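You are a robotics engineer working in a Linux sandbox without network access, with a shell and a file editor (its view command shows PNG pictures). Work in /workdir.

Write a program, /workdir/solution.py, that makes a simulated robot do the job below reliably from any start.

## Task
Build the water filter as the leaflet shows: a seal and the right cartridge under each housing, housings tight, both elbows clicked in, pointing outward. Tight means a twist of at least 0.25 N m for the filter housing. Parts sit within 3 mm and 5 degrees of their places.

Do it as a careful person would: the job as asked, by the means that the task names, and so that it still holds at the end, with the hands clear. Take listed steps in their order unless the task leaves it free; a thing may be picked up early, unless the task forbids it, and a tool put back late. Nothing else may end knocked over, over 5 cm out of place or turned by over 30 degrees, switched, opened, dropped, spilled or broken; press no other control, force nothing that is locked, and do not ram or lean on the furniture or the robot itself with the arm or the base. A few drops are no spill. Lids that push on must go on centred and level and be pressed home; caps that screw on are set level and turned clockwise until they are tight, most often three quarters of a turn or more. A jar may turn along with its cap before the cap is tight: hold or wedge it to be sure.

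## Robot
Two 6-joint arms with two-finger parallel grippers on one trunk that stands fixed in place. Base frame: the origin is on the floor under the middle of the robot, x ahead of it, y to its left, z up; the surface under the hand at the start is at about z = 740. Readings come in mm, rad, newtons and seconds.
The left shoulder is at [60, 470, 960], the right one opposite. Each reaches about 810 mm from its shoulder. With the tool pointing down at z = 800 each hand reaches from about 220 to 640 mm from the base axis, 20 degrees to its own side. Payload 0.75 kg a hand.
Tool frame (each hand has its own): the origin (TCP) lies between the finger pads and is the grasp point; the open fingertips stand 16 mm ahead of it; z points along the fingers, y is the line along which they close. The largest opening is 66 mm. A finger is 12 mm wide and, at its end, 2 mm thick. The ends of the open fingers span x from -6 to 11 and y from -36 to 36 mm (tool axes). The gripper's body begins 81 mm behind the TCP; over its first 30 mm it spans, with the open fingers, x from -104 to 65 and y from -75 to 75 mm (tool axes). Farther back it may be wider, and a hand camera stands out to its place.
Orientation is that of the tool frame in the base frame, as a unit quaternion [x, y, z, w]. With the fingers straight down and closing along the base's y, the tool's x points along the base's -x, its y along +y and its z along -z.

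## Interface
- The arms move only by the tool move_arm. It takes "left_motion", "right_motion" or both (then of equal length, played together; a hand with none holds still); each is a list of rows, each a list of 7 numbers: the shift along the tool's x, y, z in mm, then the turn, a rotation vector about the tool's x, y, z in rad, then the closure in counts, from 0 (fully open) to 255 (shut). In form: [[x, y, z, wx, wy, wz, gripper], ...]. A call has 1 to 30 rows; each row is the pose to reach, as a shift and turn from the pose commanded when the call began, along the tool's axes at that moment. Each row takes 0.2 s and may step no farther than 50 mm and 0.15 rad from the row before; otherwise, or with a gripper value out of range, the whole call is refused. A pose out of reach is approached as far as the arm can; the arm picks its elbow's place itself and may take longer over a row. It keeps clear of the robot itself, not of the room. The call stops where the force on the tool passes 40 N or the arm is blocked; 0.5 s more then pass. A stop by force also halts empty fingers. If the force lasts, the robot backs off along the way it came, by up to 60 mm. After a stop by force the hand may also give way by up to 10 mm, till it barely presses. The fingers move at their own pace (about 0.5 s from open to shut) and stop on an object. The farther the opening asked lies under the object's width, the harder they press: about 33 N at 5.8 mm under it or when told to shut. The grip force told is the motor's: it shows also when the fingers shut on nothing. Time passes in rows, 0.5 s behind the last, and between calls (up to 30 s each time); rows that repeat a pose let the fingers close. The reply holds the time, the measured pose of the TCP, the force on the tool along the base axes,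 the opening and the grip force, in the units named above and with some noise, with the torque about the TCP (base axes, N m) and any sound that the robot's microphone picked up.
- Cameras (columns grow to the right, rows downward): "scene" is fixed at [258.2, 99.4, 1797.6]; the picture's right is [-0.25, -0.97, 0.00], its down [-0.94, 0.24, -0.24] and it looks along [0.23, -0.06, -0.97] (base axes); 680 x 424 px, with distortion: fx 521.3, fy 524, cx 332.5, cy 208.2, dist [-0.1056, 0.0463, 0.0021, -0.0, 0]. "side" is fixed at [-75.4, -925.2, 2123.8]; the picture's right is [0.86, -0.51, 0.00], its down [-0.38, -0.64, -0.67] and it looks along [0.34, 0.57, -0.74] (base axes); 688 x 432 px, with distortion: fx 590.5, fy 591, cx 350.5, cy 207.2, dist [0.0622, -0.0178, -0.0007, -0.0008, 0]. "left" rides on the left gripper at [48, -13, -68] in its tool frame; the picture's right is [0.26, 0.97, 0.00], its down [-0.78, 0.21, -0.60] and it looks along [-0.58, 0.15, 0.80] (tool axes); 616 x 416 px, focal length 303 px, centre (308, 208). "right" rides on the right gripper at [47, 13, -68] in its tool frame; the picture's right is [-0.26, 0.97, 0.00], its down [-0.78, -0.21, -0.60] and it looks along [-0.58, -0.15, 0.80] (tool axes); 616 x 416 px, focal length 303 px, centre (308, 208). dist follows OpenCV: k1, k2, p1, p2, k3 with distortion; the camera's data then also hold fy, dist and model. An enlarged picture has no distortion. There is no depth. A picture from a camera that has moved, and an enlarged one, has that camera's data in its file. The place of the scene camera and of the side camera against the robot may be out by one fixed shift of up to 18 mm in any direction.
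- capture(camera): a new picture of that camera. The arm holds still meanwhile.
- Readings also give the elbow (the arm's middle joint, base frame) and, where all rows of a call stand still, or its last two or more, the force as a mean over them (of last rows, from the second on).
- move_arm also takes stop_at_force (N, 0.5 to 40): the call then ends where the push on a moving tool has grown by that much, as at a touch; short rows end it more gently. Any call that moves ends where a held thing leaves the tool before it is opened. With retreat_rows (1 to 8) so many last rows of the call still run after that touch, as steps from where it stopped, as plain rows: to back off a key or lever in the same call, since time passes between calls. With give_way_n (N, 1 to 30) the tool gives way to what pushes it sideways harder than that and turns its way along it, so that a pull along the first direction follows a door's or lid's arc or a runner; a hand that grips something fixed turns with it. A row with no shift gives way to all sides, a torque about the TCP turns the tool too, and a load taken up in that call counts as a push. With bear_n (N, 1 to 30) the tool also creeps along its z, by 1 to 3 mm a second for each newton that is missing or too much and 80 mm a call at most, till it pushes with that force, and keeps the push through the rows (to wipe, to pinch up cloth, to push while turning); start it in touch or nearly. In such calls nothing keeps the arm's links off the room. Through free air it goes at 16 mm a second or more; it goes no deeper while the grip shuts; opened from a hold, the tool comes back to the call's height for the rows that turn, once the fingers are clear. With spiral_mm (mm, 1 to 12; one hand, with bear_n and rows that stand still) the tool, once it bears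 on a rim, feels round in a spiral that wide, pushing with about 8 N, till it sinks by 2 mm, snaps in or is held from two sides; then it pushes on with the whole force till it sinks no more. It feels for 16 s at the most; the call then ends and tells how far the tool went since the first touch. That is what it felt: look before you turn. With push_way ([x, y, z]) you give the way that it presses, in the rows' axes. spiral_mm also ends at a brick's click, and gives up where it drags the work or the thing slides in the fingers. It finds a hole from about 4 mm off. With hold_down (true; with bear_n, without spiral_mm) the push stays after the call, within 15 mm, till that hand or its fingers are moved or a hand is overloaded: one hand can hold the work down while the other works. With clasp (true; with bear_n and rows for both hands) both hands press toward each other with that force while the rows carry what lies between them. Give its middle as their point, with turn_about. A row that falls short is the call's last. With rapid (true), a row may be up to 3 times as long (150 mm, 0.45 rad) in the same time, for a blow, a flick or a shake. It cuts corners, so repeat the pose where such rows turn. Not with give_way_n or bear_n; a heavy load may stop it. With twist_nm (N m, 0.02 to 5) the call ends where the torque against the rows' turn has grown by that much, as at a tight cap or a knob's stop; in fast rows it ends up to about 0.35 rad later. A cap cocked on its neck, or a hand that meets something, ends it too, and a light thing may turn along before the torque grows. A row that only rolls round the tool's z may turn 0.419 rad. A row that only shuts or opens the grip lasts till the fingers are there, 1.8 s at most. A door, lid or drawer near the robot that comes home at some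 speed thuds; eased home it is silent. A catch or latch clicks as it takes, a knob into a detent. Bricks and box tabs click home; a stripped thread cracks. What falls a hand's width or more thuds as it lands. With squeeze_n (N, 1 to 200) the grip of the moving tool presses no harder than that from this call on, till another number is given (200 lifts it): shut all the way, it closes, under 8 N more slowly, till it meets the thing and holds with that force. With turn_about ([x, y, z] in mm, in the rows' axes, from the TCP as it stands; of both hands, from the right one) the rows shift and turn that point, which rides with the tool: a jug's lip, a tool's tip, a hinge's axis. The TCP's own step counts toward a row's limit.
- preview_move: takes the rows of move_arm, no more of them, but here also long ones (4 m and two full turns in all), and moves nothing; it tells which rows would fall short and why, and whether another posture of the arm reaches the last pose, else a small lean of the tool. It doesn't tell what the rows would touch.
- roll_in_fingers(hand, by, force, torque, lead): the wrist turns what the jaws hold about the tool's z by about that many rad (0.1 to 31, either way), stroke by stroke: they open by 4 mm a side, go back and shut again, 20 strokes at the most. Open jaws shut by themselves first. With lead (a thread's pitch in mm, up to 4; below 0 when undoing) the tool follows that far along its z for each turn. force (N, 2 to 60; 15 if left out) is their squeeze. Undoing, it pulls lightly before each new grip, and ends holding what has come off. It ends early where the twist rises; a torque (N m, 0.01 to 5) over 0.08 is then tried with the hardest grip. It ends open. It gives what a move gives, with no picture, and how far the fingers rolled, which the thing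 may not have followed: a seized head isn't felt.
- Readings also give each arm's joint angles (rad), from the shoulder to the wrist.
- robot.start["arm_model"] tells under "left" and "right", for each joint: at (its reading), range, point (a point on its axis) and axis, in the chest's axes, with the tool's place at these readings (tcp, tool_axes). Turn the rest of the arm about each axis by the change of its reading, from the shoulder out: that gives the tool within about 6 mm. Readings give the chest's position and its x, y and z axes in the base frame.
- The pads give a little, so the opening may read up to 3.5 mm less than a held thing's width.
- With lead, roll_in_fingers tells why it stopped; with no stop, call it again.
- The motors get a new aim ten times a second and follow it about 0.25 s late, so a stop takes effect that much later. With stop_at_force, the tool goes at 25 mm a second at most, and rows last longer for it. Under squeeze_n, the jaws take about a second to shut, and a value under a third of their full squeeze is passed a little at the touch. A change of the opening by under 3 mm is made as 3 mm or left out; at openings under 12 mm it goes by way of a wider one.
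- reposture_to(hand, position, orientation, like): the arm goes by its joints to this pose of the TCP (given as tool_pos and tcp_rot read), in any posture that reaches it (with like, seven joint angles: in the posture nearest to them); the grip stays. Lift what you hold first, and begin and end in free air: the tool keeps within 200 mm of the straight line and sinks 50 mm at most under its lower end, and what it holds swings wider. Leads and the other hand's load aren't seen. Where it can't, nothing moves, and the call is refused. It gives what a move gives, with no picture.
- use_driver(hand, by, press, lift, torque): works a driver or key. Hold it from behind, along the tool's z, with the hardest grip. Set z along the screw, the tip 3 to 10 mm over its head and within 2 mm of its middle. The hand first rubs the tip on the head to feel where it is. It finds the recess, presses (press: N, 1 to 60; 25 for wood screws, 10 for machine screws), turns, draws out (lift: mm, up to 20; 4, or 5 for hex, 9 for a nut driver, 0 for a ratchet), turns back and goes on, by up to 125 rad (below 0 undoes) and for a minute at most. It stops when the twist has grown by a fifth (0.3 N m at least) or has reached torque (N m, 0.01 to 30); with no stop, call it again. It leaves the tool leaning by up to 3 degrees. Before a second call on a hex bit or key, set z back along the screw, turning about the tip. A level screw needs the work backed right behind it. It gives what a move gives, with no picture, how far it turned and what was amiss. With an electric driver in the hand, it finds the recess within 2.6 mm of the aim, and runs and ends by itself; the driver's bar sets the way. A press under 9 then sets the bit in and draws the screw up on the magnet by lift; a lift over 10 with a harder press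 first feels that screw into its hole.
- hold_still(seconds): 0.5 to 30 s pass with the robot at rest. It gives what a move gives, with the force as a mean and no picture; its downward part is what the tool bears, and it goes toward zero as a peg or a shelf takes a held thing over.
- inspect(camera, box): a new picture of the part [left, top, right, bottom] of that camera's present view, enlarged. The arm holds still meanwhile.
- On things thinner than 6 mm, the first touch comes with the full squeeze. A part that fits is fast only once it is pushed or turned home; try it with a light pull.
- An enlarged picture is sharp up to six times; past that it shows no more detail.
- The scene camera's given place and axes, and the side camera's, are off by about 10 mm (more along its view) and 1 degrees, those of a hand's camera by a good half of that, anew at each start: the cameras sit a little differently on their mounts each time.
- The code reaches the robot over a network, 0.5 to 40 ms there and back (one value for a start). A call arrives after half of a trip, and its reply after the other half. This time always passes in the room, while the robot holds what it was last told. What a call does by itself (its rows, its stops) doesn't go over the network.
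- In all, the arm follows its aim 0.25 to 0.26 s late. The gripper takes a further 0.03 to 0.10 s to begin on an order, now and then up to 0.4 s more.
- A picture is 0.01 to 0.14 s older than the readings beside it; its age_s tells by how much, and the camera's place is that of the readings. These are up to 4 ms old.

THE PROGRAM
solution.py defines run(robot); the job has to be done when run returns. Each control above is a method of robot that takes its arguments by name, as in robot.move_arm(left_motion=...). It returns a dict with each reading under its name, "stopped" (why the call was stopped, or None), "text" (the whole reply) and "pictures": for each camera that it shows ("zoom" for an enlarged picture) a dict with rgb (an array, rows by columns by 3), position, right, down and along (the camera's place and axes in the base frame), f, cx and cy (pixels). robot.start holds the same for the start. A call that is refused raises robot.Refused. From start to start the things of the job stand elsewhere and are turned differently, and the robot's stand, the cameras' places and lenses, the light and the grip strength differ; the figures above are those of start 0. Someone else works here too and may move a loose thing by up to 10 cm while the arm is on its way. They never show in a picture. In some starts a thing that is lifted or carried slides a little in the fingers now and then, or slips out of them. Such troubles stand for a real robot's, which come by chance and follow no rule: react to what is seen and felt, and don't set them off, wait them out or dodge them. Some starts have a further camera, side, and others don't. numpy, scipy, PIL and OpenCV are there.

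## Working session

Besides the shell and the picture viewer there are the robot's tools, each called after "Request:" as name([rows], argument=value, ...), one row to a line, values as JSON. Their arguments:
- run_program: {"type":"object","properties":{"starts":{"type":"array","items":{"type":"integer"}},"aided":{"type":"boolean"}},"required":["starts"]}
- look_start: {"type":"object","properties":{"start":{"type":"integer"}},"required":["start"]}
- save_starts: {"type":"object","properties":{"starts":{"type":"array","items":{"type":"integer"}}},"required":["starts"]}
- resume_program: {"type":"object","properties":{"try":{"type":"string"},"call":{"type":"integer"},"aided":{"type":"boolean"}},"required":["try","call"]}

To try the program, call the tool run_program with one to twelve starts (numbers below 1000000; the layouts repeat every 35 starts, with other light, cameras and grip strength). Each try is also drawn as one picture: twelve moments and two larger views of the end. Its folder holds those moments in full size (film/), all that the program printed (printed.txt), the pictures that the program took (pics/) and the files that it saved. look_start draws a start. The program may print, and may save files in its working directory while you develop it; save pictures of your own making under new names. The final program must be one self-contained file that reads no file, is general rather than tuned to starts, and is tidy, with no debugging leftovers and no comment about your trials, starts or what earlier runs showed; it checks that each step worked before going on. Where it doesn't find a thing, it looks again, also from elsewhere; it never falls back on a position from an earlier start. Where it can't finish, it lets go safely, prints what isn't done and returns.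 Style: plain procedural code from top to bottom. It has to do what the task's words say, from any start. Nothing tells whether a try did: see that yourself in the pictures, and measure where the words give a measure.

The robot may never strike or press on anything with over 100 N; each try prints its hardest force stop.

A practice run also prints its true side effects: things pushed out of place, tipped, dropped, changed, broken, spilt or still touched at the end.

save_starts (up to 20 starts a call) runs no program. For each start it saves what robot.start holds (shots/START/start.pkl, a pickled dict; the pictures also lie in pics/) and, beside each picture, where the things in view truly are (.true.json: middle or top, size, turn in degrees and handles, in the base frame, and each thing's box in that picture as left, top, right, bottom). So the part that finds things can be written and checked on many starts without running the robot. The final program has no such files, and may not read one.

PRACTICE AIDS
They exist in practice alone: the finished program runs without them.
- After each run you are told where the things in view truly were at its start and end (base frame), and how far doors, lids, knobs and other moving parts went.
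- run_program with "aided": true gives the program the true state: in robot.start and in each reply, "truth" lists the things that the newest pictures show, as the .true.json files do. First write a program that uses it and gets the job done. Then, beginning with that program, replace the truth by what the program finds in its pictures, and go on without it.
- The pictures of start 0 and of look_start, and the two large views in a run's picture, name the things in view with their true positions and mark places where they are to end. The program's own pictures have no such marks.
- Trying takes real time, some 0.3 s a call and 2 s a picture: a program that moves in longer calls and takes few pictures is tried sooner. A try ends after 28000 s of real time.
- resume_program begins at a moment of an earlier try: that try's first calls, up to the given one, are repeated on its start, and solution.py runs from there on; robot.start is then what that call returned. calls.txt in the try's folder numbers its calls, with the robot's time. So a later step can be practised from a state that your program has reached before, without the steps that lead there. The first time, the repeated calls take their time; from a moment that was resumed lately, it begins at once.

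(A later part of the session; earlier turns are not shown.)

```bash
cd /workdir && cat src/30_vision.py src/35_pictures.py
```

```text
# ---------------------------------------------------------------- cameras and outline fitting

def as_view(picture, T=None):
    """A picture with its lens data; T replaces the camera pose that came with it."""
    if T is None:
        U, _, V = np.linalg.svd(np.array([picture["right"], picture["down"], picture["along"]]).T)
        T = pose(picture["position"], U @ V)
    dist = picture.get("dist")
    return Record(T=T, f=np.array([picture["f"], picture.get("fy", picture["f"])], float),
                  centre=np.array([picture["cx"], picture["cy"]]) - 0.5,
                  dist=None if dist is None else np.array(dist, float),
                  rgb=np.asarray(picture["rgb"], np.float32), channels={}, hidden=None)


def pixel(view, points):
    """Pixels of points given in the camera's own frame."""
    x = points[..., :2] / np.maximum(points[..., 2:], 1.0)
    if view.dist is not None:
        k1, k2, p1, p2, k3 = view.dist
        a, b = x[..., 0], x[..., 1]
        r = np.minimum(a * a + b * b, 1.5)
        gain = 1 + r * (k1 + r * (k2 + r * k3))
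        x = np.stack([a * gain + 2 * p1 * a * b + p2 * (r + 2 * a * a),
                      b * gain + p1 * (r + 2 * b * b) + 2 * p2 * a * b], -1)
    return x * view.f + view.centre


def project(view, points):
    return pixel(view, apply(inv(view.T), points))


def at_height(view, pixels, z):
    """Where the rays through these pixels meet the level z."""
    x = (np.asarray(pixels, float) - view.centre) / view.f
    if view.dist is not None:
        x = cv2.undistortPoints(x.reshape(-1, 1, 2), np.eye(3), view.dist).reshape(x.shape)
    ray = np.concatenate([x, np.ones_like(x[..., :1])], -1) @ view.T[:3, :3].T
    return view.T[:3, 3] + ray * (z - view.T[2, 3]) / ray[..., 2:]


def in_picture(view, u, margin=3):
    size = np.array(view.rgb.shape[1::-1])
    return ((u > margin) & (u < size - 1 - margin)).all(-1)


def sample(image, u):
    """Image values at (fractional) pixels."""
    flat = u.reshape(-1, 2).astype(np.float32)
    grid = np.pad(flat, ((0, -len(flat) % 512 + 512), (0, 0))).reshape(-1, 512, 2)
    values = cv2.remap(image, grid, None, cv2.INTER_LINEAR, borderMode=cv2.BORDER_REPLICATE)
    return values.reshape((-1,) + image.shape[2:])[:len(flat)].reshape(u.shape[:-1] + image.shape[2:])


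def channel(view, colour):
    """An image that is high on things of this colour."""
    if colour not in view.channels:
        r, g, b = np.moveaxis(cv2.GaussianBlur(view.rgb, (0, 0), 0.7), 2, 0)
        grey = (r + g + b) / 3
        if colour == "blue":
            image = (b - r) / (0.5 * (b + r) + 90)
        elif colour == "red":
            image = (r - g) / (0.5 * (r + g) + 90)
        elif colour == "orange":
            image = (r - b) / (0.5 * (r + b) + 90)
        elif colour == "white":
            image = np.log(np.minimum(np.minimum(r, g), b) + 120) * 1.6
        else:
            image = -np.log(np.maximum(np.maximum(r, g), b) + 60) * 1.2
        view.channels[colour] = image.astype(np.float32)
    return view.channels[colour]


def hulls(view, M, pieces):
    """For each convex piece at pose M (camera frame): its outline's corners, own and in pixels."""
    result = []
    for piece in pieces:
        seen = apply(M, piece)
        if seen[:, 2].min() < 8:
            continue
        u = pixel(view, seen)
        order = cv2.convexHull(u.astype(np.float32), clockwise=False, returnPoints=False)[:, 0]
        if len(order) > 2:
            result.append((piece[order], u[order], seen[order, 2]))
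    return result


def covered(u, corners, margin=0.0):
    """Which pixels lie within a convex outline, grown by the margin."""
    edge = unit(np.roll(corners, -1, 0) - corners)
    normal = np.stack([edge[:, 1], -edge[:, 0]], 1)
    return (u @ normal.T - (corners * normal).sum(1)).max(1) < margin


def silhouette(view, M, pieces, count=160):
    """Points on the outer outline of convex pieces, with their outward normals in the picture."""
    shapes = hulls(view, M, pieces)
    points, normals = [np.zeros((0, 3))], [np.zeros((0, 2))]
    if shapes:
        extent = np.ptp(np.clip(np.concatenate([s[1] for s in shapes]), 0, 700), axis=0)
        spacing = max(2 * extent.sum() / count, 0.7)
    for k, (own, u, depth) in enumerate(shapes):
        step = np.roll(u, -1, 0) - u
        run = np.r_[0, np.cumsum(norm(step))]
        along = np.arange(spacing / 2, run[-1], spacing)
        i = np.searchsorted(run, along, "right") - 1
        j = (i + 1) % len(u)
        t = (along - run[i]) / (run[i + 1] - run[i])
        normal = unit(np.stack([step[i, 1], -step[i, 0]], 1))
        outside = u[i] + t[:, None] * step[i] + 0.6 * normal
        keep = in_picture(view, outside)
        for other, shape in enumerate(shapes):
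            if other != k:
                keep &= ~covered(outside, shape[1])
        t = t * depth[i] / (t * depth[i] + (1 - t) * depth[j])
        points.append((own[i] + t[:, None] * (own[j] - own[i]))[keep])
        normals.append(normal[keep])
    return np.concatenate(points), np.concatenate(normals)


def crease(view, M, marks):
    """The same for fixed edges; each mark is a point, its tangent and the way to the low side."""
    seen = apply(M, marks[:, 0])
    u = pixel(view, seen)
    tangent, low = (pixel(view, seen + 0.1 * marks[:, k] @ M[:3, :3].T) - u for k in (1, 2))
    normal = unit(np.stack([tangent[:, 1], -tangent[:, 0]], 1))
    normal *= np.sign((normal * low).sum(1))[:, None]
    keep = (seen[:, 2] > 8) & in_picture(view, u)
    return marks[keep, 0], normal[keep]


def round_marks(centre, radius, n, sign=1):
    out = circle(1, 0, n)
    return np.stack([centre + radius * out, np.cross(UP, out), sign * out], 1)


def straight_marks(a, b, low, n):
    a, b = np.array(a, float), np.array(b, float)
    t = (np.arange(n)[:, None] + 0.5) / n
    return np.stack([a + (b - a) * t, np.tile(unit(b - a), (n, 1)), np.tile(low, (n, 1))], 1)


def torus_marks(M, radius, tube, n=64):
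    """Inner and outer outline of a ring as the camera sees it."""
    middle = circle(radius, tube, n)
    tangent = np.cross(UP, circle(1, 0, n))
    across = unit(np.cross(tangent, middle - inv(M)[:3, 3]))
    return np.concatenate([np.stack([middle + s * tube * across, tangent, s * across], 1) for s in (1, -1)])


def edges(view, M, model, count):
    """Edge points of a model at pose M (camera frame), and their normals in the picture."""
    found = [silhouette(view, M, model.pieces, count)]
    if model.torus:
        found.append(crease(view, M, torus_marks(M, *model.torus)))
    if model.marks is not None:
        found.append(crease(view, M, model.marks))
    return [np.concatenate(column) for column in zip(*found)]


def outline(view, M, model):
    """The edge points that nothing known hides, with their normals and pixels."""
    points, normals = edges(view, M, model, 160)
    u = pixel(view, apply(M, points))
    if view.hidden is not None and len(u):
        keep = sample(view.hidden, u) > apply(M, points)[:, 2]
        points, normals, u = points[keep], normals[keep], u[keep]
    return points, normals, u


def edge_offsets(view, model, u, normals, spread):
    """Distance along each normal to the likeliest edge, and how clear that edge is (0 to 1)."""
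    reach = int(2.5 * spread + 3)
    s = np.arange(-reach, reach + 0.01, 0.5)
    profile = sample(channel(view, model.colour), u[:, None] + normals[:, None] * s[None, :, None])
    fall = profile[:, :-2] - profile[:, 2:]
    fall = np.abs(fall) if model.either_way else np.maximum(fall, 0)
    s = s[1:-1]
    best = (fall ** 2 / (1 + fall / (4 * model.contrast)) * np.exp(-s ** 2 / (2 * spread ** 2))).argmax(1)
    weight = fall ** 2 * (np.abs(s[None] - s[best][:, None]) <= 1.6)
    strength = fall[np.arange(len(best)), best]
    return (weight * s).sum(1) / (weight.sum(1) + 1e-12), strength ** 2 / (strength ** 2 + model.contrast ** 2)


def edge_terms(view, T, model, spread):
    """Edge offsets of a model at pose T, their change with the model's own twist, and weights."""
    M = inv(view.T) @ T
    points, normals, u = outline(view, M, model)
    if len(points) < 4:
        return np.zeros(0), np.zeros((0, 6)), np.zeros(0)
    offsets, clear = edge_offsets(view, model, u, normals, spread)
    seen = apply(M, points)
    grad = np.stack([((pixel(view, seen + 0.01 * axis) - u) * normals).sum(1) / 0.01 for axis in M[:3, :3].T], 1)
    return offsets, np.hstack([grad, np.cross(points, grad)]), clear


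def doubt(T, frame, shift, turn):
    """Covariance of pose T that may be off by so much along and about the axes of a frame."""
    R = frame[:3, :3]
    lever = np.cross(R.T, T[:3, 3] - frame[:3, 3]).T
    A = np.block([[R, lever], [np.zeros((3, 3)), R]]) * np.r_[np.broadcast_to(shift, 3), np.broadcast_to(turn, 3)]
    return A @ A.T


def fit_pose(views, model, T, covariance, spreads=(8, 6, 4, 3, 2, 1.5, 1.2), prior=None):
    """Fits a model's outline to the views from pose T; it is drawn toward the prior pose (or T).

    The result holds the pose, the share of the outline that lies on clear edges, their count,
    and the information that the edges gave.
    """
    prior = T if prior is None else prior
    stiffness = np.linalg.inv(covariance)
    for spread in spreads:
        terms = [edge_terms(view, T, model, spread) for view in views]
        offsets, J, clear = (np.concatenate(column) for column in zip(*terms))
        if len(offsets) < 12:
            return Record(T=prior, share=0.0, count=0, info=np.zeros((6, 6)))
        J = J @ np.kron(np.eye(2), T[:3, :3].T)
        x = np.zeros(6)
        for k in range(6):
            scale = spread * (1.0 if k < 2 else 0.5)
            weight = clear / (1 + ((offsets - J @ x) / scale) ** 2) ** 2 / spread ** 2
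            info = J.T @ (J * weight[:, None])
            x = np.linalg.solve(info + stiffness, J.T @ (weight * offsets) - stiffness @ difference(T, prior))
        T = moved(T, x)
    good = (np.abs(offsets - J @ x) < spreads[-1]) & (clear > 0.35)
    return Record(T=T, share=good.mean(), count=int(good.sum()), info=info)


def edge_field(view, model, blur):
    """Direction in which the model's channel falls, of length near 1 on clear edges."""
    key = (model.colour, model.contrast, blur)
    if key not in view.channels:
        image = cv2.GaussianBlur(channel(view, model.colour), (0, 0), blur)
        field = -np.dstack([cv2.Sobel(image, cv2.CV_32F, 1, 0), cv2.Sobel(image, cv2.CV_32F, 0, 1)]) / 8
        view.channels[key] = field / (norm(field)[..., None] + np.float32(0.25 * model.contrast / (blur + 0.5)))
    return view.channels[key]


def move_scores(view, model, T, moves, blur, count=70):
    """How well the outline at pose T, after each of the moves, lies on edges (0 to 1)."""
    points, normals = edges(view, inv(view.T) @ T, model, count)
    if len(points) < 12:
        return np.zeros(len(moves))
    keep = np.linspace(0, len(points) - 1, min(count, len(points))).astype(int)
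    seen = apply(inv(view.T) @ moves @ T, points[keep])
    u = pixel(view, seen)
    match = (sample(edge_field(view, model, blur), u) * normals[keep]).sum(-1)
    match = (np.abs(match) if model.either_way else np.maximum(match, 0)) ** 3 * in_picture(view, u)
    if view.hidden is None:
        return match.mean(1)
    shown = sample(view.hidden, u) > seen[..., 2]
    return (match * shown).sum(1) / np.where(shown, 1, 0.3).sum(1)


def grid(reach, pitch):
    """Points that fill a box of these half sizes."""
    lines = [np.arange(-(r // p), r // p + 1) * p for r, p in zip(reach, np.broadcast_to(pitch, len(reach)))]
    return np.stack(np.meshgrid(*lines), -1).reshape(-1, len(reach))


def best_start(view, model, poses, moves, blur):
    """Of these poses, each after every one of the moves, the one whose outline meets the most edges."""
    scores = np.array([move_scores(view, model, T, moves, blur) for T in poses])
    i, j = np.unravel_index(scores.argmax(), scores.shape)
    return moves[j] @ poses[i]


def make_model(colour, pieces=(), marks=None, torus=None, contrast=0.04, either_way=False):
    return Record(colour=colour, pieces=list(pieces), marks=marks, torus=torus, contrast=contrast,
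                  either_way=either_way)


# ---------------------------------------------------------------- taking pictures

TABLE = 740.0
WORK_AREA = cuboid([200, -700, TABLE], [860, 700, TABLE + 60])


def enlarge(job, camera, box, T=None):
    """An enlarged view of a box (left, top, right, bottom) of a camera's picture."""
    height, width = job.robot.start["pictures"][camera]["rgb"].shape[:2]
    box = np.clip(np.round(box), 0, [width, height, width, height]).astype(int)
    return as_view(job.robot.inspect(camera=camera, box=box.tolist())["pictures"]["zoom"], T)


def table_view(job):
    """The work area as the scene camera sees it, stitched from enlarged pictures."""
    whole = as_view(job.robot.start["pictures"]["scene"], job.scene)
    size = np.array(whole.rgb.shape[1::-1])
    corners = np.clip(project(whole, WORK_AREA), 0, size)
    low, span = corners.min(0), np.ptp(corners, axis=0)
    scale = norm(whole.T[:3, 3] - WORK_AREA.mean(0)) / whole.f[0] / 1.35
    counts = np.ceil(span * scale / size - 0.15).astype(int)
    tile = span / counts
    tiles = [enlarge(job, "scene", np.r_[low + tile * k - 8, low + tile * k + tile + 8], whole.T)
             for k in np.ndindex(*counts)]
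    f = whole.f[0] * scale
    first = np.min([-t.centre / t.f for t in tiles], 0) * f
    last = np.max([(t.rgb.shape[1::-1] - t.centre) / t.f for t in tiles], 0) * f
    rgb = np.empty(tuple((last - first).astype(int)[::-1]) + (3,), np.float32)
    rgb[:] = np.median(tiles[0].rgb, (0, 1))
    for t in tiles:
        warp = np.c_[np.diag(f / t.f), -t.centre * f / t.f - first]
        cv2.warpAffine(t.rgb, warp, rgb.shape[1::-1], rgb, cv2.INTER_LINEAR, cv2.BORDER_TRANSPARENT)
    return Record(T=whole.T, f=np.array([f, f]), centre=-first, dist=None, rgb=rgb, channels={}, hidden=None)
```

```bash
cd /workdir && cat src/40_things.py src/50_room.py
```

```text
# ---------------------------------------------------------------- shapes of the things

DECK = 40.0                      # height of the manifold's top over the table
PITCH, PORT = 85.0, 148.0        # bosses and ports along the manifold
BOSS, SPIGOT, COLLAR = 12.0, 30.0, 3.2    # heights over the manifold's top

MANIFOLD = make_model("white", marks=np.concatenate(
    [straight_marks([s * 40.1, -170, 0], [s * 40.1, 170, 0], [s, 0, 0], 70) for s in (-1, 1)]
    + [straight_marks([-40, s * 170, 0], [40, s * 170, 0], [0, s, 0], 24) for s in (-1, 1)]
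    + [round_marks([0, s * PORT, 1.4], 10.35, 20, -1) for s in (-1, 1)]
    + [round_marks([0, s * PITCH, BOSS + 0.2], 21.5, 30) for s in (-1, 0, 1)]
    + [round_marks([0, s * PITCH, SPIGOT], 4.95, 10) for s in (-1, 0, 1)]))


def block(low, high, T=np.eye(4), is_round=False):
    """A box that takes up room; a round one is a cylinder about its z axis."""
    low, high = np.array(low, float), np.array(high, float)
    return Record(T=T @ pose((low + high) / 2), half=(high - low) / 2, is_round=is_round)


def drum(radius, bottom, top, T=np.eye(4)):
    return block([-radius, -radius, bottom], [radius, radius, top], T, True)


def resting(R, middle, height, turns):
    """Poses with the middle over the origin and this far above the table, turned all ways."""
    lying = pose([0, 0, TABLE + height], R) @ pose(-np.array(middle, float))
    return [pose(R=spin(2, angle)) @ lying for angle in turns]


def fan(count, span=2 * np.pi):
    return np.arange(count) * span / count


def make_kind(name, model, blocks, middle, rests, level, pitch):
    """level: how far its colour channel stands out; pitch: step of the search for it."""
    return Record(name=name, model=model, blocks=blocks, middle=np.array(middle, float), rests=rests,
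                  level=level, pitch=pitch)


def cartridge_kind(name, colour, level):
    bore = round_marks([0, 0, 101.6], 8.3, 24, 1 if colour == "black" else -1)
    pieces = [lathe((r, low), (r, high)) for r, low, high in ((20.9, 0.4, 7), (20.5, 7, 95), (20.9, 95, 101.6))]
    model = make_model(colour, pieces, bore, either_way=colour == "white")
    rests = resting(np.eye(3), [0, 0, 51], 51, [0]) + resting(spin(1, np.pi / 2), [0, 0, 51], 21, fan(24))
    return make_kind(name, model, [drum(21, 0, 102)], [0, 0, 51], rests, level, 4)


def elbow_kind(colour):
    branch = pose([0, 0, 18.1], spin(1, np.pi / 2))
    model = make_model(colour, [lathe((3.25, -15.7), (4.7, -13.7), (4.7, 0), n=20),
                                lathe((9, 0), (9, 24.9), (6.3, 28), n=24),
                                apply(branch, lathe((7.85, 0), (7.85, 22), n=24))], contrast=0.06)
    blocks = [drum(4.7, -15.7, 0), drum(9, 0, 28), drum(7.85, 0, 25, branch)]
    rests = [T for s in (1, -1) for T in resting(spin(1, 0.045) @ spin(0, s * np.pi / 2), [4, 0, 12], 8.9, fan(24))]
    return make_kind(colour + " elbow", model, blocks, [4, 0, 12], rests, 0.25, 2.5)


HOUSING = make_kind(
    "housing",
    make_model("blue", [lathe((28.65, 0.3), (28.65, 14)), lathe((27.15, 14), (27.15, 106)),
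                        lathe((27.5, 106), (27.5, 117), (20.2, 121.8)), lathe((17.4, 121.8), (17.4, 141.8), n=6)],
               contrast=0.035),
    [drum(29, 0, 14), drum(27.6, 14, 121), drum(17.4, 121, 142)], [0, 0, 65],
    resting(np.eye(3), [0, 0, 65], 65, [0]) + resting(spin(1, 1.584), [0, 0, 65], 28.3, fan(36)), 0.25, 5)
SEAL = make_kind("seal", make_model("black", torus=(26.3, 2.0), contrast=0.08), [drum(28.3, 0, 4)], [0, 0, 2],
                 [pose([0, 0, TABLE])], 0.35, 2)
CARTRIDGES = [cartridge_kind("sediment cartridge", "white", 0.25), cartridge_kind("carbon cartridge", "black", 0.15),
              cartridge_kind("softener cartridge", "orange", 0.4)]
ELBOWS = [elbow_kind("red"), elbow_kind("blue")]
BOARD = make_kind(
    "board", make_model("orange", [cuboid([-110, -65, 0], [110, 65, 7])]),
    [block([-110, -65, 0], [110, 65, 8])] + [drum(12, 0, 21, pose([85, y, 0])) for y in (-27, 27)]
    + [block([x - 14, y - 31, 0], [x + 14, y + 31, 18]) for x, y in ((-77, -32), (13, -32), (-32, 31))],
    [0, 0, 0], resting(np.eye(3), [0, 0, 0], 0, fan(36, np.pi) - np.pi), 0.25, 6)
LEAFLET = make_kind(
    "leaflet", make_model("white", [np.array([[0, s * 210, 0] for s in (-1, 1)]
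                                             + [[149, s * 210, 265] for s in (-1, 1)], float)]),
    [block([0, -210, 0], [90, 210, 304], pose(R=spin(1, 0.512)))],
    [40, 0, 70], resting(np.eye(3), [40, 0, 70], 70, np.radians(np.arange(-20, 21, 2))), 0.15, 6)
BASE = make_kind(
    "manifold", MANIFOLD,
    [block([-40, -170, -DECK], [40, 170, 0]), block([-46, -190, -DECK], [46, 190, 4 - DECK])]
    + [drum(r, 0, h, pose([0, y, 0])) for y in (-PITCH, 0, PITCH) for r, h in ((23, BOSS), (6, SPIGOT))],
    [0, 0, 0], resting(np.eye(3), [0, 0, 0], DECK, np.radians(np.arange(-20, 21, 2))), 0.15, 4)
PARTS = [HOUSING] * 3 + CARTRIDGES + ELBOWS + [SEAL] * 3


def middle(thing):
    return apply(thing.T, thing.kind.middle)


# ---------------------------------------------------------------- finding things

def hide_behind(view, T, pieces):
    """Notes in the view that these convex pieces hide what lies behind them."""
    if view.hidden is None:
        view.hidden = np.full(view.rgb.shape[:2], 1e4, np.float32)
    for _, u, depth in hulls(view, inv(view.T) @ T, pieces):
        mask = np.zeros(view.hidden.shape, np.uint8)
        corners = np.clip(u, -5000, 5000).round().astype(np.int32)
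        cv2.fillConvexPoly(mask, corners, 1)
        cv2.polylines(mask, [corners], True, 1, 5)
        view.hidden[(mask > 0) & (view.hidden > depth.min())] = depth.min()


def rest_doubt(kind, T, across, leaning=False):
    """How a thing that rests somewhere may be off: mostly along its support, unless it leans on something."""
    height, tilt = (3, 0.15) if leaning else (0.4, 0.02) if kind in ELBOWS else (1.5, 0.008)
    return (doubt(T, pose(apply(T, kind.middle)), [across, across, height], [tilt, tilt, 0.18])
            + doubt(T, T, 0, [0, 0, 0.3 * (kind is HOUSING)]))


def laid_flat(kind, T, fixtures):
    """The pose of rest on the table, or on a fixture's flat top, that is nearest to T."""
    matters = [1, 1, 1] if kind in ELBOWS else [0, 0, 1]
    rest = min(kind.rests, key=lambda R: norm((R[2, :3] - T[2, :3]) * matters))
    turn = (heading(T[:3, 2]) - heading(rest[:3, 2])) * (lean(rest) > 0.5)
    centre = apply(T, kind.middle)
    flat = pose(np.r_[centre[:2], ground(fixtures, centre[None])], spin(2, turn)) @ rest
    return flat if kind in ELBOWS else unspun(flat, T)


def ground(fixtures, points):
    """Height over the table of the flat top that lies under each point."""
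    height = np.zeros(len(points))
    for fixture in fixtures:
        for part in fixture.kind.blocks:
            T = fixture.T @ part.T
            if not part.is_round and lean(T) < 0.1:
                over = (np.abs(apply(inv(T), points))[:, :2] < part.half[:2] + 3).all(1)
                height = np.maximum(height, over * (T[2, 3] + part.half[2] - TABLE))
    return height


def likeness(view, kind, T):
    """How much the view looks like this kind of thing at pose T, by outline and by colour (0 to 1)."""
    score = move_scores(view, kind.model, T, np.eye(4)[None], 0.8, 200)[0]
    _, _, u = outline(view, inv(view.T) @ T, kind.model)
    if len(u) < 12:
        return 0.0
    if kind.model.pieces:
        image = channel(view, kind.model.colour)
        inside = np.concatenate([u + share * (u.mean(0) - u) for share in (0.15, 0.3, 0.5)])
        tint = np.percentile(sample(image, inside), 75) - np.median(image[::8, ::8])
        score *= np.clip(tint / kind.level, 0, 1)
    return score


def attitudes(kind):
    """Poses with the middle at the origin that, between them, show a kind of thing in all its different ways."""
    count, turns = (100, fan(16)) if kind in ELBOWS else (300, fan(1))
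    k = np.arange(count)
    slope = np.arccos(1 - (k + 0.5) / count * (2 if kind is HOUSING or kind in ELBOWS else 1))
    R = (spin(2, 2.4 * k) @ spin(1, slope))[:, None] @ spin(2, turns)
    return pose(R=R.reshape(-1, 3, 3)) @ pose(-kind.middle)


def fit_anyhow(views, kind, centre, reach=28):
    """Fit to two views of a thing in any attitude, with its middle within reach of the centre."""
    pixels_per_mm = [view.f[0] / norm(view.T[:3, 3] - centre) for view in views]
    blurs = [round(max(0.8, 0.4 * kind.pitch * each), 1) for each in pixels_per_mm]
    across = pose(grid((reach, reach, 0), max(kind.pitch, 3)) @ views[0].T[:3, :3].T)
    found = []
    for T in shifted(attitudes(kind), centre):
        scores = move_scores(views[0], kind.model, T, across, blurs[0], 48)
        found.append((scores.max(), across[scores.argmax()] @ T))
    spreads = np.mean(pixels_per_mm) * np.array([4, 3, 2, 1.5, 1, 0.7, 0.6]) + 0.4
    fits = []
    for _, T in sorted(found, key=lambda item: -item[0])[:30]:
        along = pose(grid([reach], 2) * unit(apply(T, kind.middle) - views[0].T[:3, 3]))
        T = best_start(views[1], kind.model, [T], along, blurs[1])
        fits.append(fit_pose(views, kind.model, T, doubt(T, T @ pose(kind.middle), 10, 0.4), spreads))
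    return max(fits, key=lambda fit: fit.share * np.sqrt(fit.count))


def scan(view, kind, centre, reach, fixtures=(), count=8):
    """Fits of a kind of thing at rest within reach (x, y) of the centre, the best first."""
    pixels_per_mm = view.f[0] / norm(view.T[:3, 3] - np.r_[centre[:2], TABLE])
    image = channel(view, kind.model.colour)
    marked = (image - np.median(image[::8, ::8]) > kind.level).astype(np.uint8)
    marked = cv2.dilate(marked, np.ones((int(50 * pixels_per_mm) + 1,) * 2, np.uint8))
    spots = grid((*reach, 0), kind.pitch) + np.r_[centre[:2], 0]
    u = project(view, spots + apply(kind.rests[0], kind.middle))
    spots = spots[in_picture(view, u) & (sample(marked, u) > 0)]
    spots[:, 2] = ground(fixtures, spots)
    cells, cell = np.unique(np.round(spots / 60) * 60, axis=0, return_inverse=True)
    blur = round(max(0.8, 0.4 * kind.pitch * pixels_per_mm), 1)
    found = []
    for k, place in enumerate(cells):
        moves = pose(spots[cell.ravel() == k] - place)
        for rest in kind.rests:
            scores = move_scores(view, kind.model, shifted(rest, place), moves, blur, 48)
            found.append((scores.max(), moves[scores.argmax()] @ shifted(rest, place)))
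    fits, tried = [], []
    for _, T in sorted(found, key=lambda item: -item[0])[:300]:
        if len(tried) < count and all(norm(apply(T, kind.middle) - apply(S, kind.middle)) > 25
                                      or np.trace(T[:3, :3] @ S[:3, :3].T) < 2.5 for S in tried):
            tried.append(T)
            covariance = rest_doubt(kind, T, 6, kind in ELBOWS)
            fit = fit_pose([view], kind.model, T, covariance, blur * np.array([2, 1.5, 1, 1]) + 0.4)
            fit.score = likeness(view, kind, fit.T)
            fits.append(fit)
    return sorted(fits, key=lambda fit: -fit.score)


# ---------------------------------------------------------------- room for the arms

PAD = 3.0  # the pads' middle along the tool's x


def finger_section(z, opening, side):
    """Corners of a finger's cross section at the tool's z."""
    back = 16 - z
    xs = (max(-1.85 - 0.346 * back, -32), min(8.03 + 0.205 * back + 0.7 * max(back - 55, 0), 38))
    ys = (0.09 * back, min(1.5 + 0.418 * back, 31))
    return np.array([[x, side * (opening / 2 + y), z] for x in xs for y in ys])


def finger_model(opening):
    """The edges of the two fingers that stand out in their own camera's picture."""
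    marks = []
    for side in (-1, 1):
        tip, root = finger_section(16, opening, side), finger_section(-27, opening, side)
        marks += [straight_marks(tip[0], root[0], [0, -side, 0], 36)[1:],
                  straight_marks(tip[3], root[3], [1, 0, 0], 36)[1:],
                  straight_marks(tip[0], tip[2], [0, -side, 0], 14)[1:-1]]
    return make_model("black", marks=np.concatenate(marks), contrast=0.1)


def finger_points(opening):
    sections = [finger_section(z, opening, side) for side in (-1, 1) for z in (16, 8, -2, -14, -28, -44, -60, -76)]
    return np.concatenate([np.vstack([s, (s[1] + s[3]) / 2]) for s in sections])


GRIPPER_BALLS = np.array(
    [[x, y, -100, 21] for x in (-14, 18) for y in (-58, -29, 0, 29, 58)]
    + [[-50, 0, -108, 22], [-80, 0, -108, 30], [-90, 0, -135, 30], [35, 0, -100, 18],
       [0, 0, -135, 38], [0, 0, -170, 38], [0, 0, -200, 38]], float)


PLATFORM = block([-300, -700, 500], [190, 700, 848])    # what the arms stand on, with the room that they leave it


def arm_balls(arm, q):
    """Centres and radii of balls that cover the gripper's body, its camera and the arm's links."""
    T, elbow, wrist, _ = chain(arm.hand, q)
    balls = np.vstack([GRIPPER_BALLS] + [np.r_[apply(M, [0, 0, -11]), 20] for M in (arm.mount, arm.nominal_mount)])
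    links = [wrist + t * (elbow - wrist) for t in np.linspace(0.15, 1, 7)]
    links += [elbow + t * (shoulder(arm.hand) - elbow) for t in np.linspace(0.2, 0.8, 4)]
    centres = np.concatenate([apply(T, balls[:, :3]), np.stack(links, -2)], -2)
    return centres, np.r_[balls[:, 3], np.full(len(links), 45.0)]


def surface_points(kind):
    """Points spread over a thing's blocks, in its own frame."""
    points = []
    for part in kind.blocks:
        levels = np.linspace(-part.half[2], part.half[2], int(part.half[2] / 15) + 2)
        rings = lathe(*[(part.half[0], z) for z in levels], n=8)
        points.append(apply(part.T, rings if part.is_round else cuboid(-part.half, part.half)))
    return np.concatenate(points)


def obstacles(job, but=()):
    """The blocks, in the base frame, of everything known that no hand holds."""
    held = [arm.held for arm in job.arms.values()]
    things = [t for t in job.fixtures + job.parts if t.T is not None and not any(t is left for left in [*but, *held])]
    return [PLATFORM] + [Record(T=thing.T @ part.T, half=part.half, is_round=part.is_round)
                         for thing in things for part in thing.kind.blocks]


def clearance(blocks, points, radii=0.0, table=True):
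    """For each set of balls or points (..., n, 3), its least distance from the blocks and the table."""
    radii = np.broadcast_to(radii, points.shape[-2])
    sets = points.reshape((-1,) + points.shape[-2:]).astype(np.float32)
    least = np.minimum((sets[..., 2] - TABLE - radii).min(1) if table else np.full(len(sets), 60.0), 60)
    low, high = (sets - radii[:, None]).min(1), (sets + radii[:, None]).max(1)
    for part in blocks:
        extent = np.abs(part.T[:3, :3]) @ part.half + 40
        near = ((low < part.T[:3, 3] + extent) & (high > part.T[:3, 3] - extent)).all(1) & (least > -5)
        if near.any():
            own = np.abs(apply(inv(part.T), sets[near]))
            if part.is_round:
                beyond = np.stack([np.hypot(own[..., 0], own[..., 1]) - part.half[0], own[..., 2] - part.half[2]], -1)
            else:
                beyond = own - part.half
            distance = norm(np.maximum(beyond, 0)) + np.minimum(beyond.max(-1), 0)
            least[near] = np.minimum(least[near], (distance - radii).min(1))
    return least.reshape(points.shape[:-2])


def room_for(job, thing, T):
    """How far a thing at pose T would be from all other things."""
    return clearance(obstacles(job, [thing]), apply(T, surface_points(thing.kind)), table=False)


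def other_arm(job, arm):
    return next(other for other in job.arms.values() if other is not arm)


def arm_spheres(arm, q):
    """Balls that cover the whole arm with its fingers and its load."""
    centres, radii = arm_balls(arm, q)
    extra = np.array([[0, s * (arm.width / 2 + y), z, r] for s in (-1, 1)
                      for y, z, r in ((2, 8, 10), (6, -12, 16), (12, -45, 28))], float)
    if arm.held:
        load = apply(arm.hold, surface_points(arm.held.kind))
        extra = np.vstack([extra, np.c_[load, np.zeros(len(load))]])
    return np.concatenate([centres, apply(forward(arm.hand, q), extra[:, :3])], -2), np.r_[radii, extra[:, 3]]


def apart(points, radii, arm, q):
    """For each set of balls, its least distance from an arm in a posture."""
    centres, their_radii = arm_spheres(arm, q)
    return (norm(points[..., None, :] - centres) - np.reshape(radii, (-1, 1)) - their_radii).min((-1, -2))


def travel_room(job, arm, q):
    """Clearance of the arm and its load in these postures."""
    own = finger_points(arm.width)
    if arm.held:
        own = np.vstack([own, apply(arm.hold, surface_points(arm.held.kind))])
    centres, radii = arm_balls(arm, q)
    points = np.concatenate([apply(forward(arm.hand, q), own), centres], -2)
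    other = other_arm(job, arm)
    return np.minimum(clearance(obstacles(job), points, np.r_[np.zeros(len(own)), radii]),
                      apart(*arm_spheres(arm, q), other, joints(other)) - 15)


def parked(hand):
    return inverse(hand, pose([270, -620 * SIDE[hand], 1100], tool_axes(0, -0.6 * SIDE[hand])))


def withdrawn(arm, q, up, back):
    """The posture with the tool so far higher, and so far back along its own axis."""
    T = shifted(forward(arm.hand, q) @ pose([0, 0, -back]), up * UP)
    while inverse(arm.hand, T)[2] < JOINT_LOW[2]:
        T = shifted(T, 10 * unit(shoulder(arm.hand) - T[:3, 3]))
    via = inverse(arm.hand, T)
    return via if slack(via) > 0 and np.abs(via - q)[3:].max() < 1 else q - [0, (up + back) / 500, 0, 0, 0, 0]


def route(job, arm, goal):
    """Postures that lead to the goal posture with room all along, or None."""
    start = joints(arm)
    steps = ((60, 0), (20, 70), (120, 0), (100, 70), (200, 0), (280, 0))
    outs, ins = ([[]] + [[withdrawn(arm, q, *step)] for step in steps] for q in (start, goal))
    ways = [outs[a] + ins[b] + [goal] for a, b in sorted(np.ndindex(len(outs), len(ins)), key=sum)]
    ways += [out + [parked(arm.hand)] + into + [goal] for out, into in zip(outs, ins)]
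    at_ends = travel_room(job, arm, np.array([start, goal]))
    best = (-np.inf, None)
    for way in ways:
        path = np.concatenate([np.linspace(a, b, int(np.abs(b - a) @ [25, 25, 20, 9, 9, 4]) + 2)
                               for a, b in zip([start] + way, way)])
        places = forward(arm.hand, path)[:, :3, 3]
        gone = np.r_[0, np.cumsum(norm(np.diff(places, axis=0)) + 60 * np.abs(np.diff(path, axis=0)).max(1))]
        wanted, needed = (np.minimum(np.minimum(at_ends[0] + rate * gone, at_ends[1] + rate * (gone[-1] - gone)), most)
                          for rate, most in ((0.15, 37), (0.05, 22)))
        room = travel_room(job, arm, path)
        spare = (room - wanted).min()
        if spare > -2:
            return way
        if (room - needed).min() > -7:
            best = max(best, (spare, way), key=lambda item: item[0])
    return best[1]


def travel(job, arm, goal):
    """Takes the arm to a posture by a free way; tells whether it got there."""
    way = route(job, arm, goal)
    if way is None:
        return False
    arm.trim = np.zeros(6)
    if follow(job, arm, way, pace=0.7 if arm.held else 1.0, rest=2):
        return False
    if norm(difference(forward(arm.hand, goal), tool(arm))[:3]) > 8:
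        guess_aim(arm)
    return True
```

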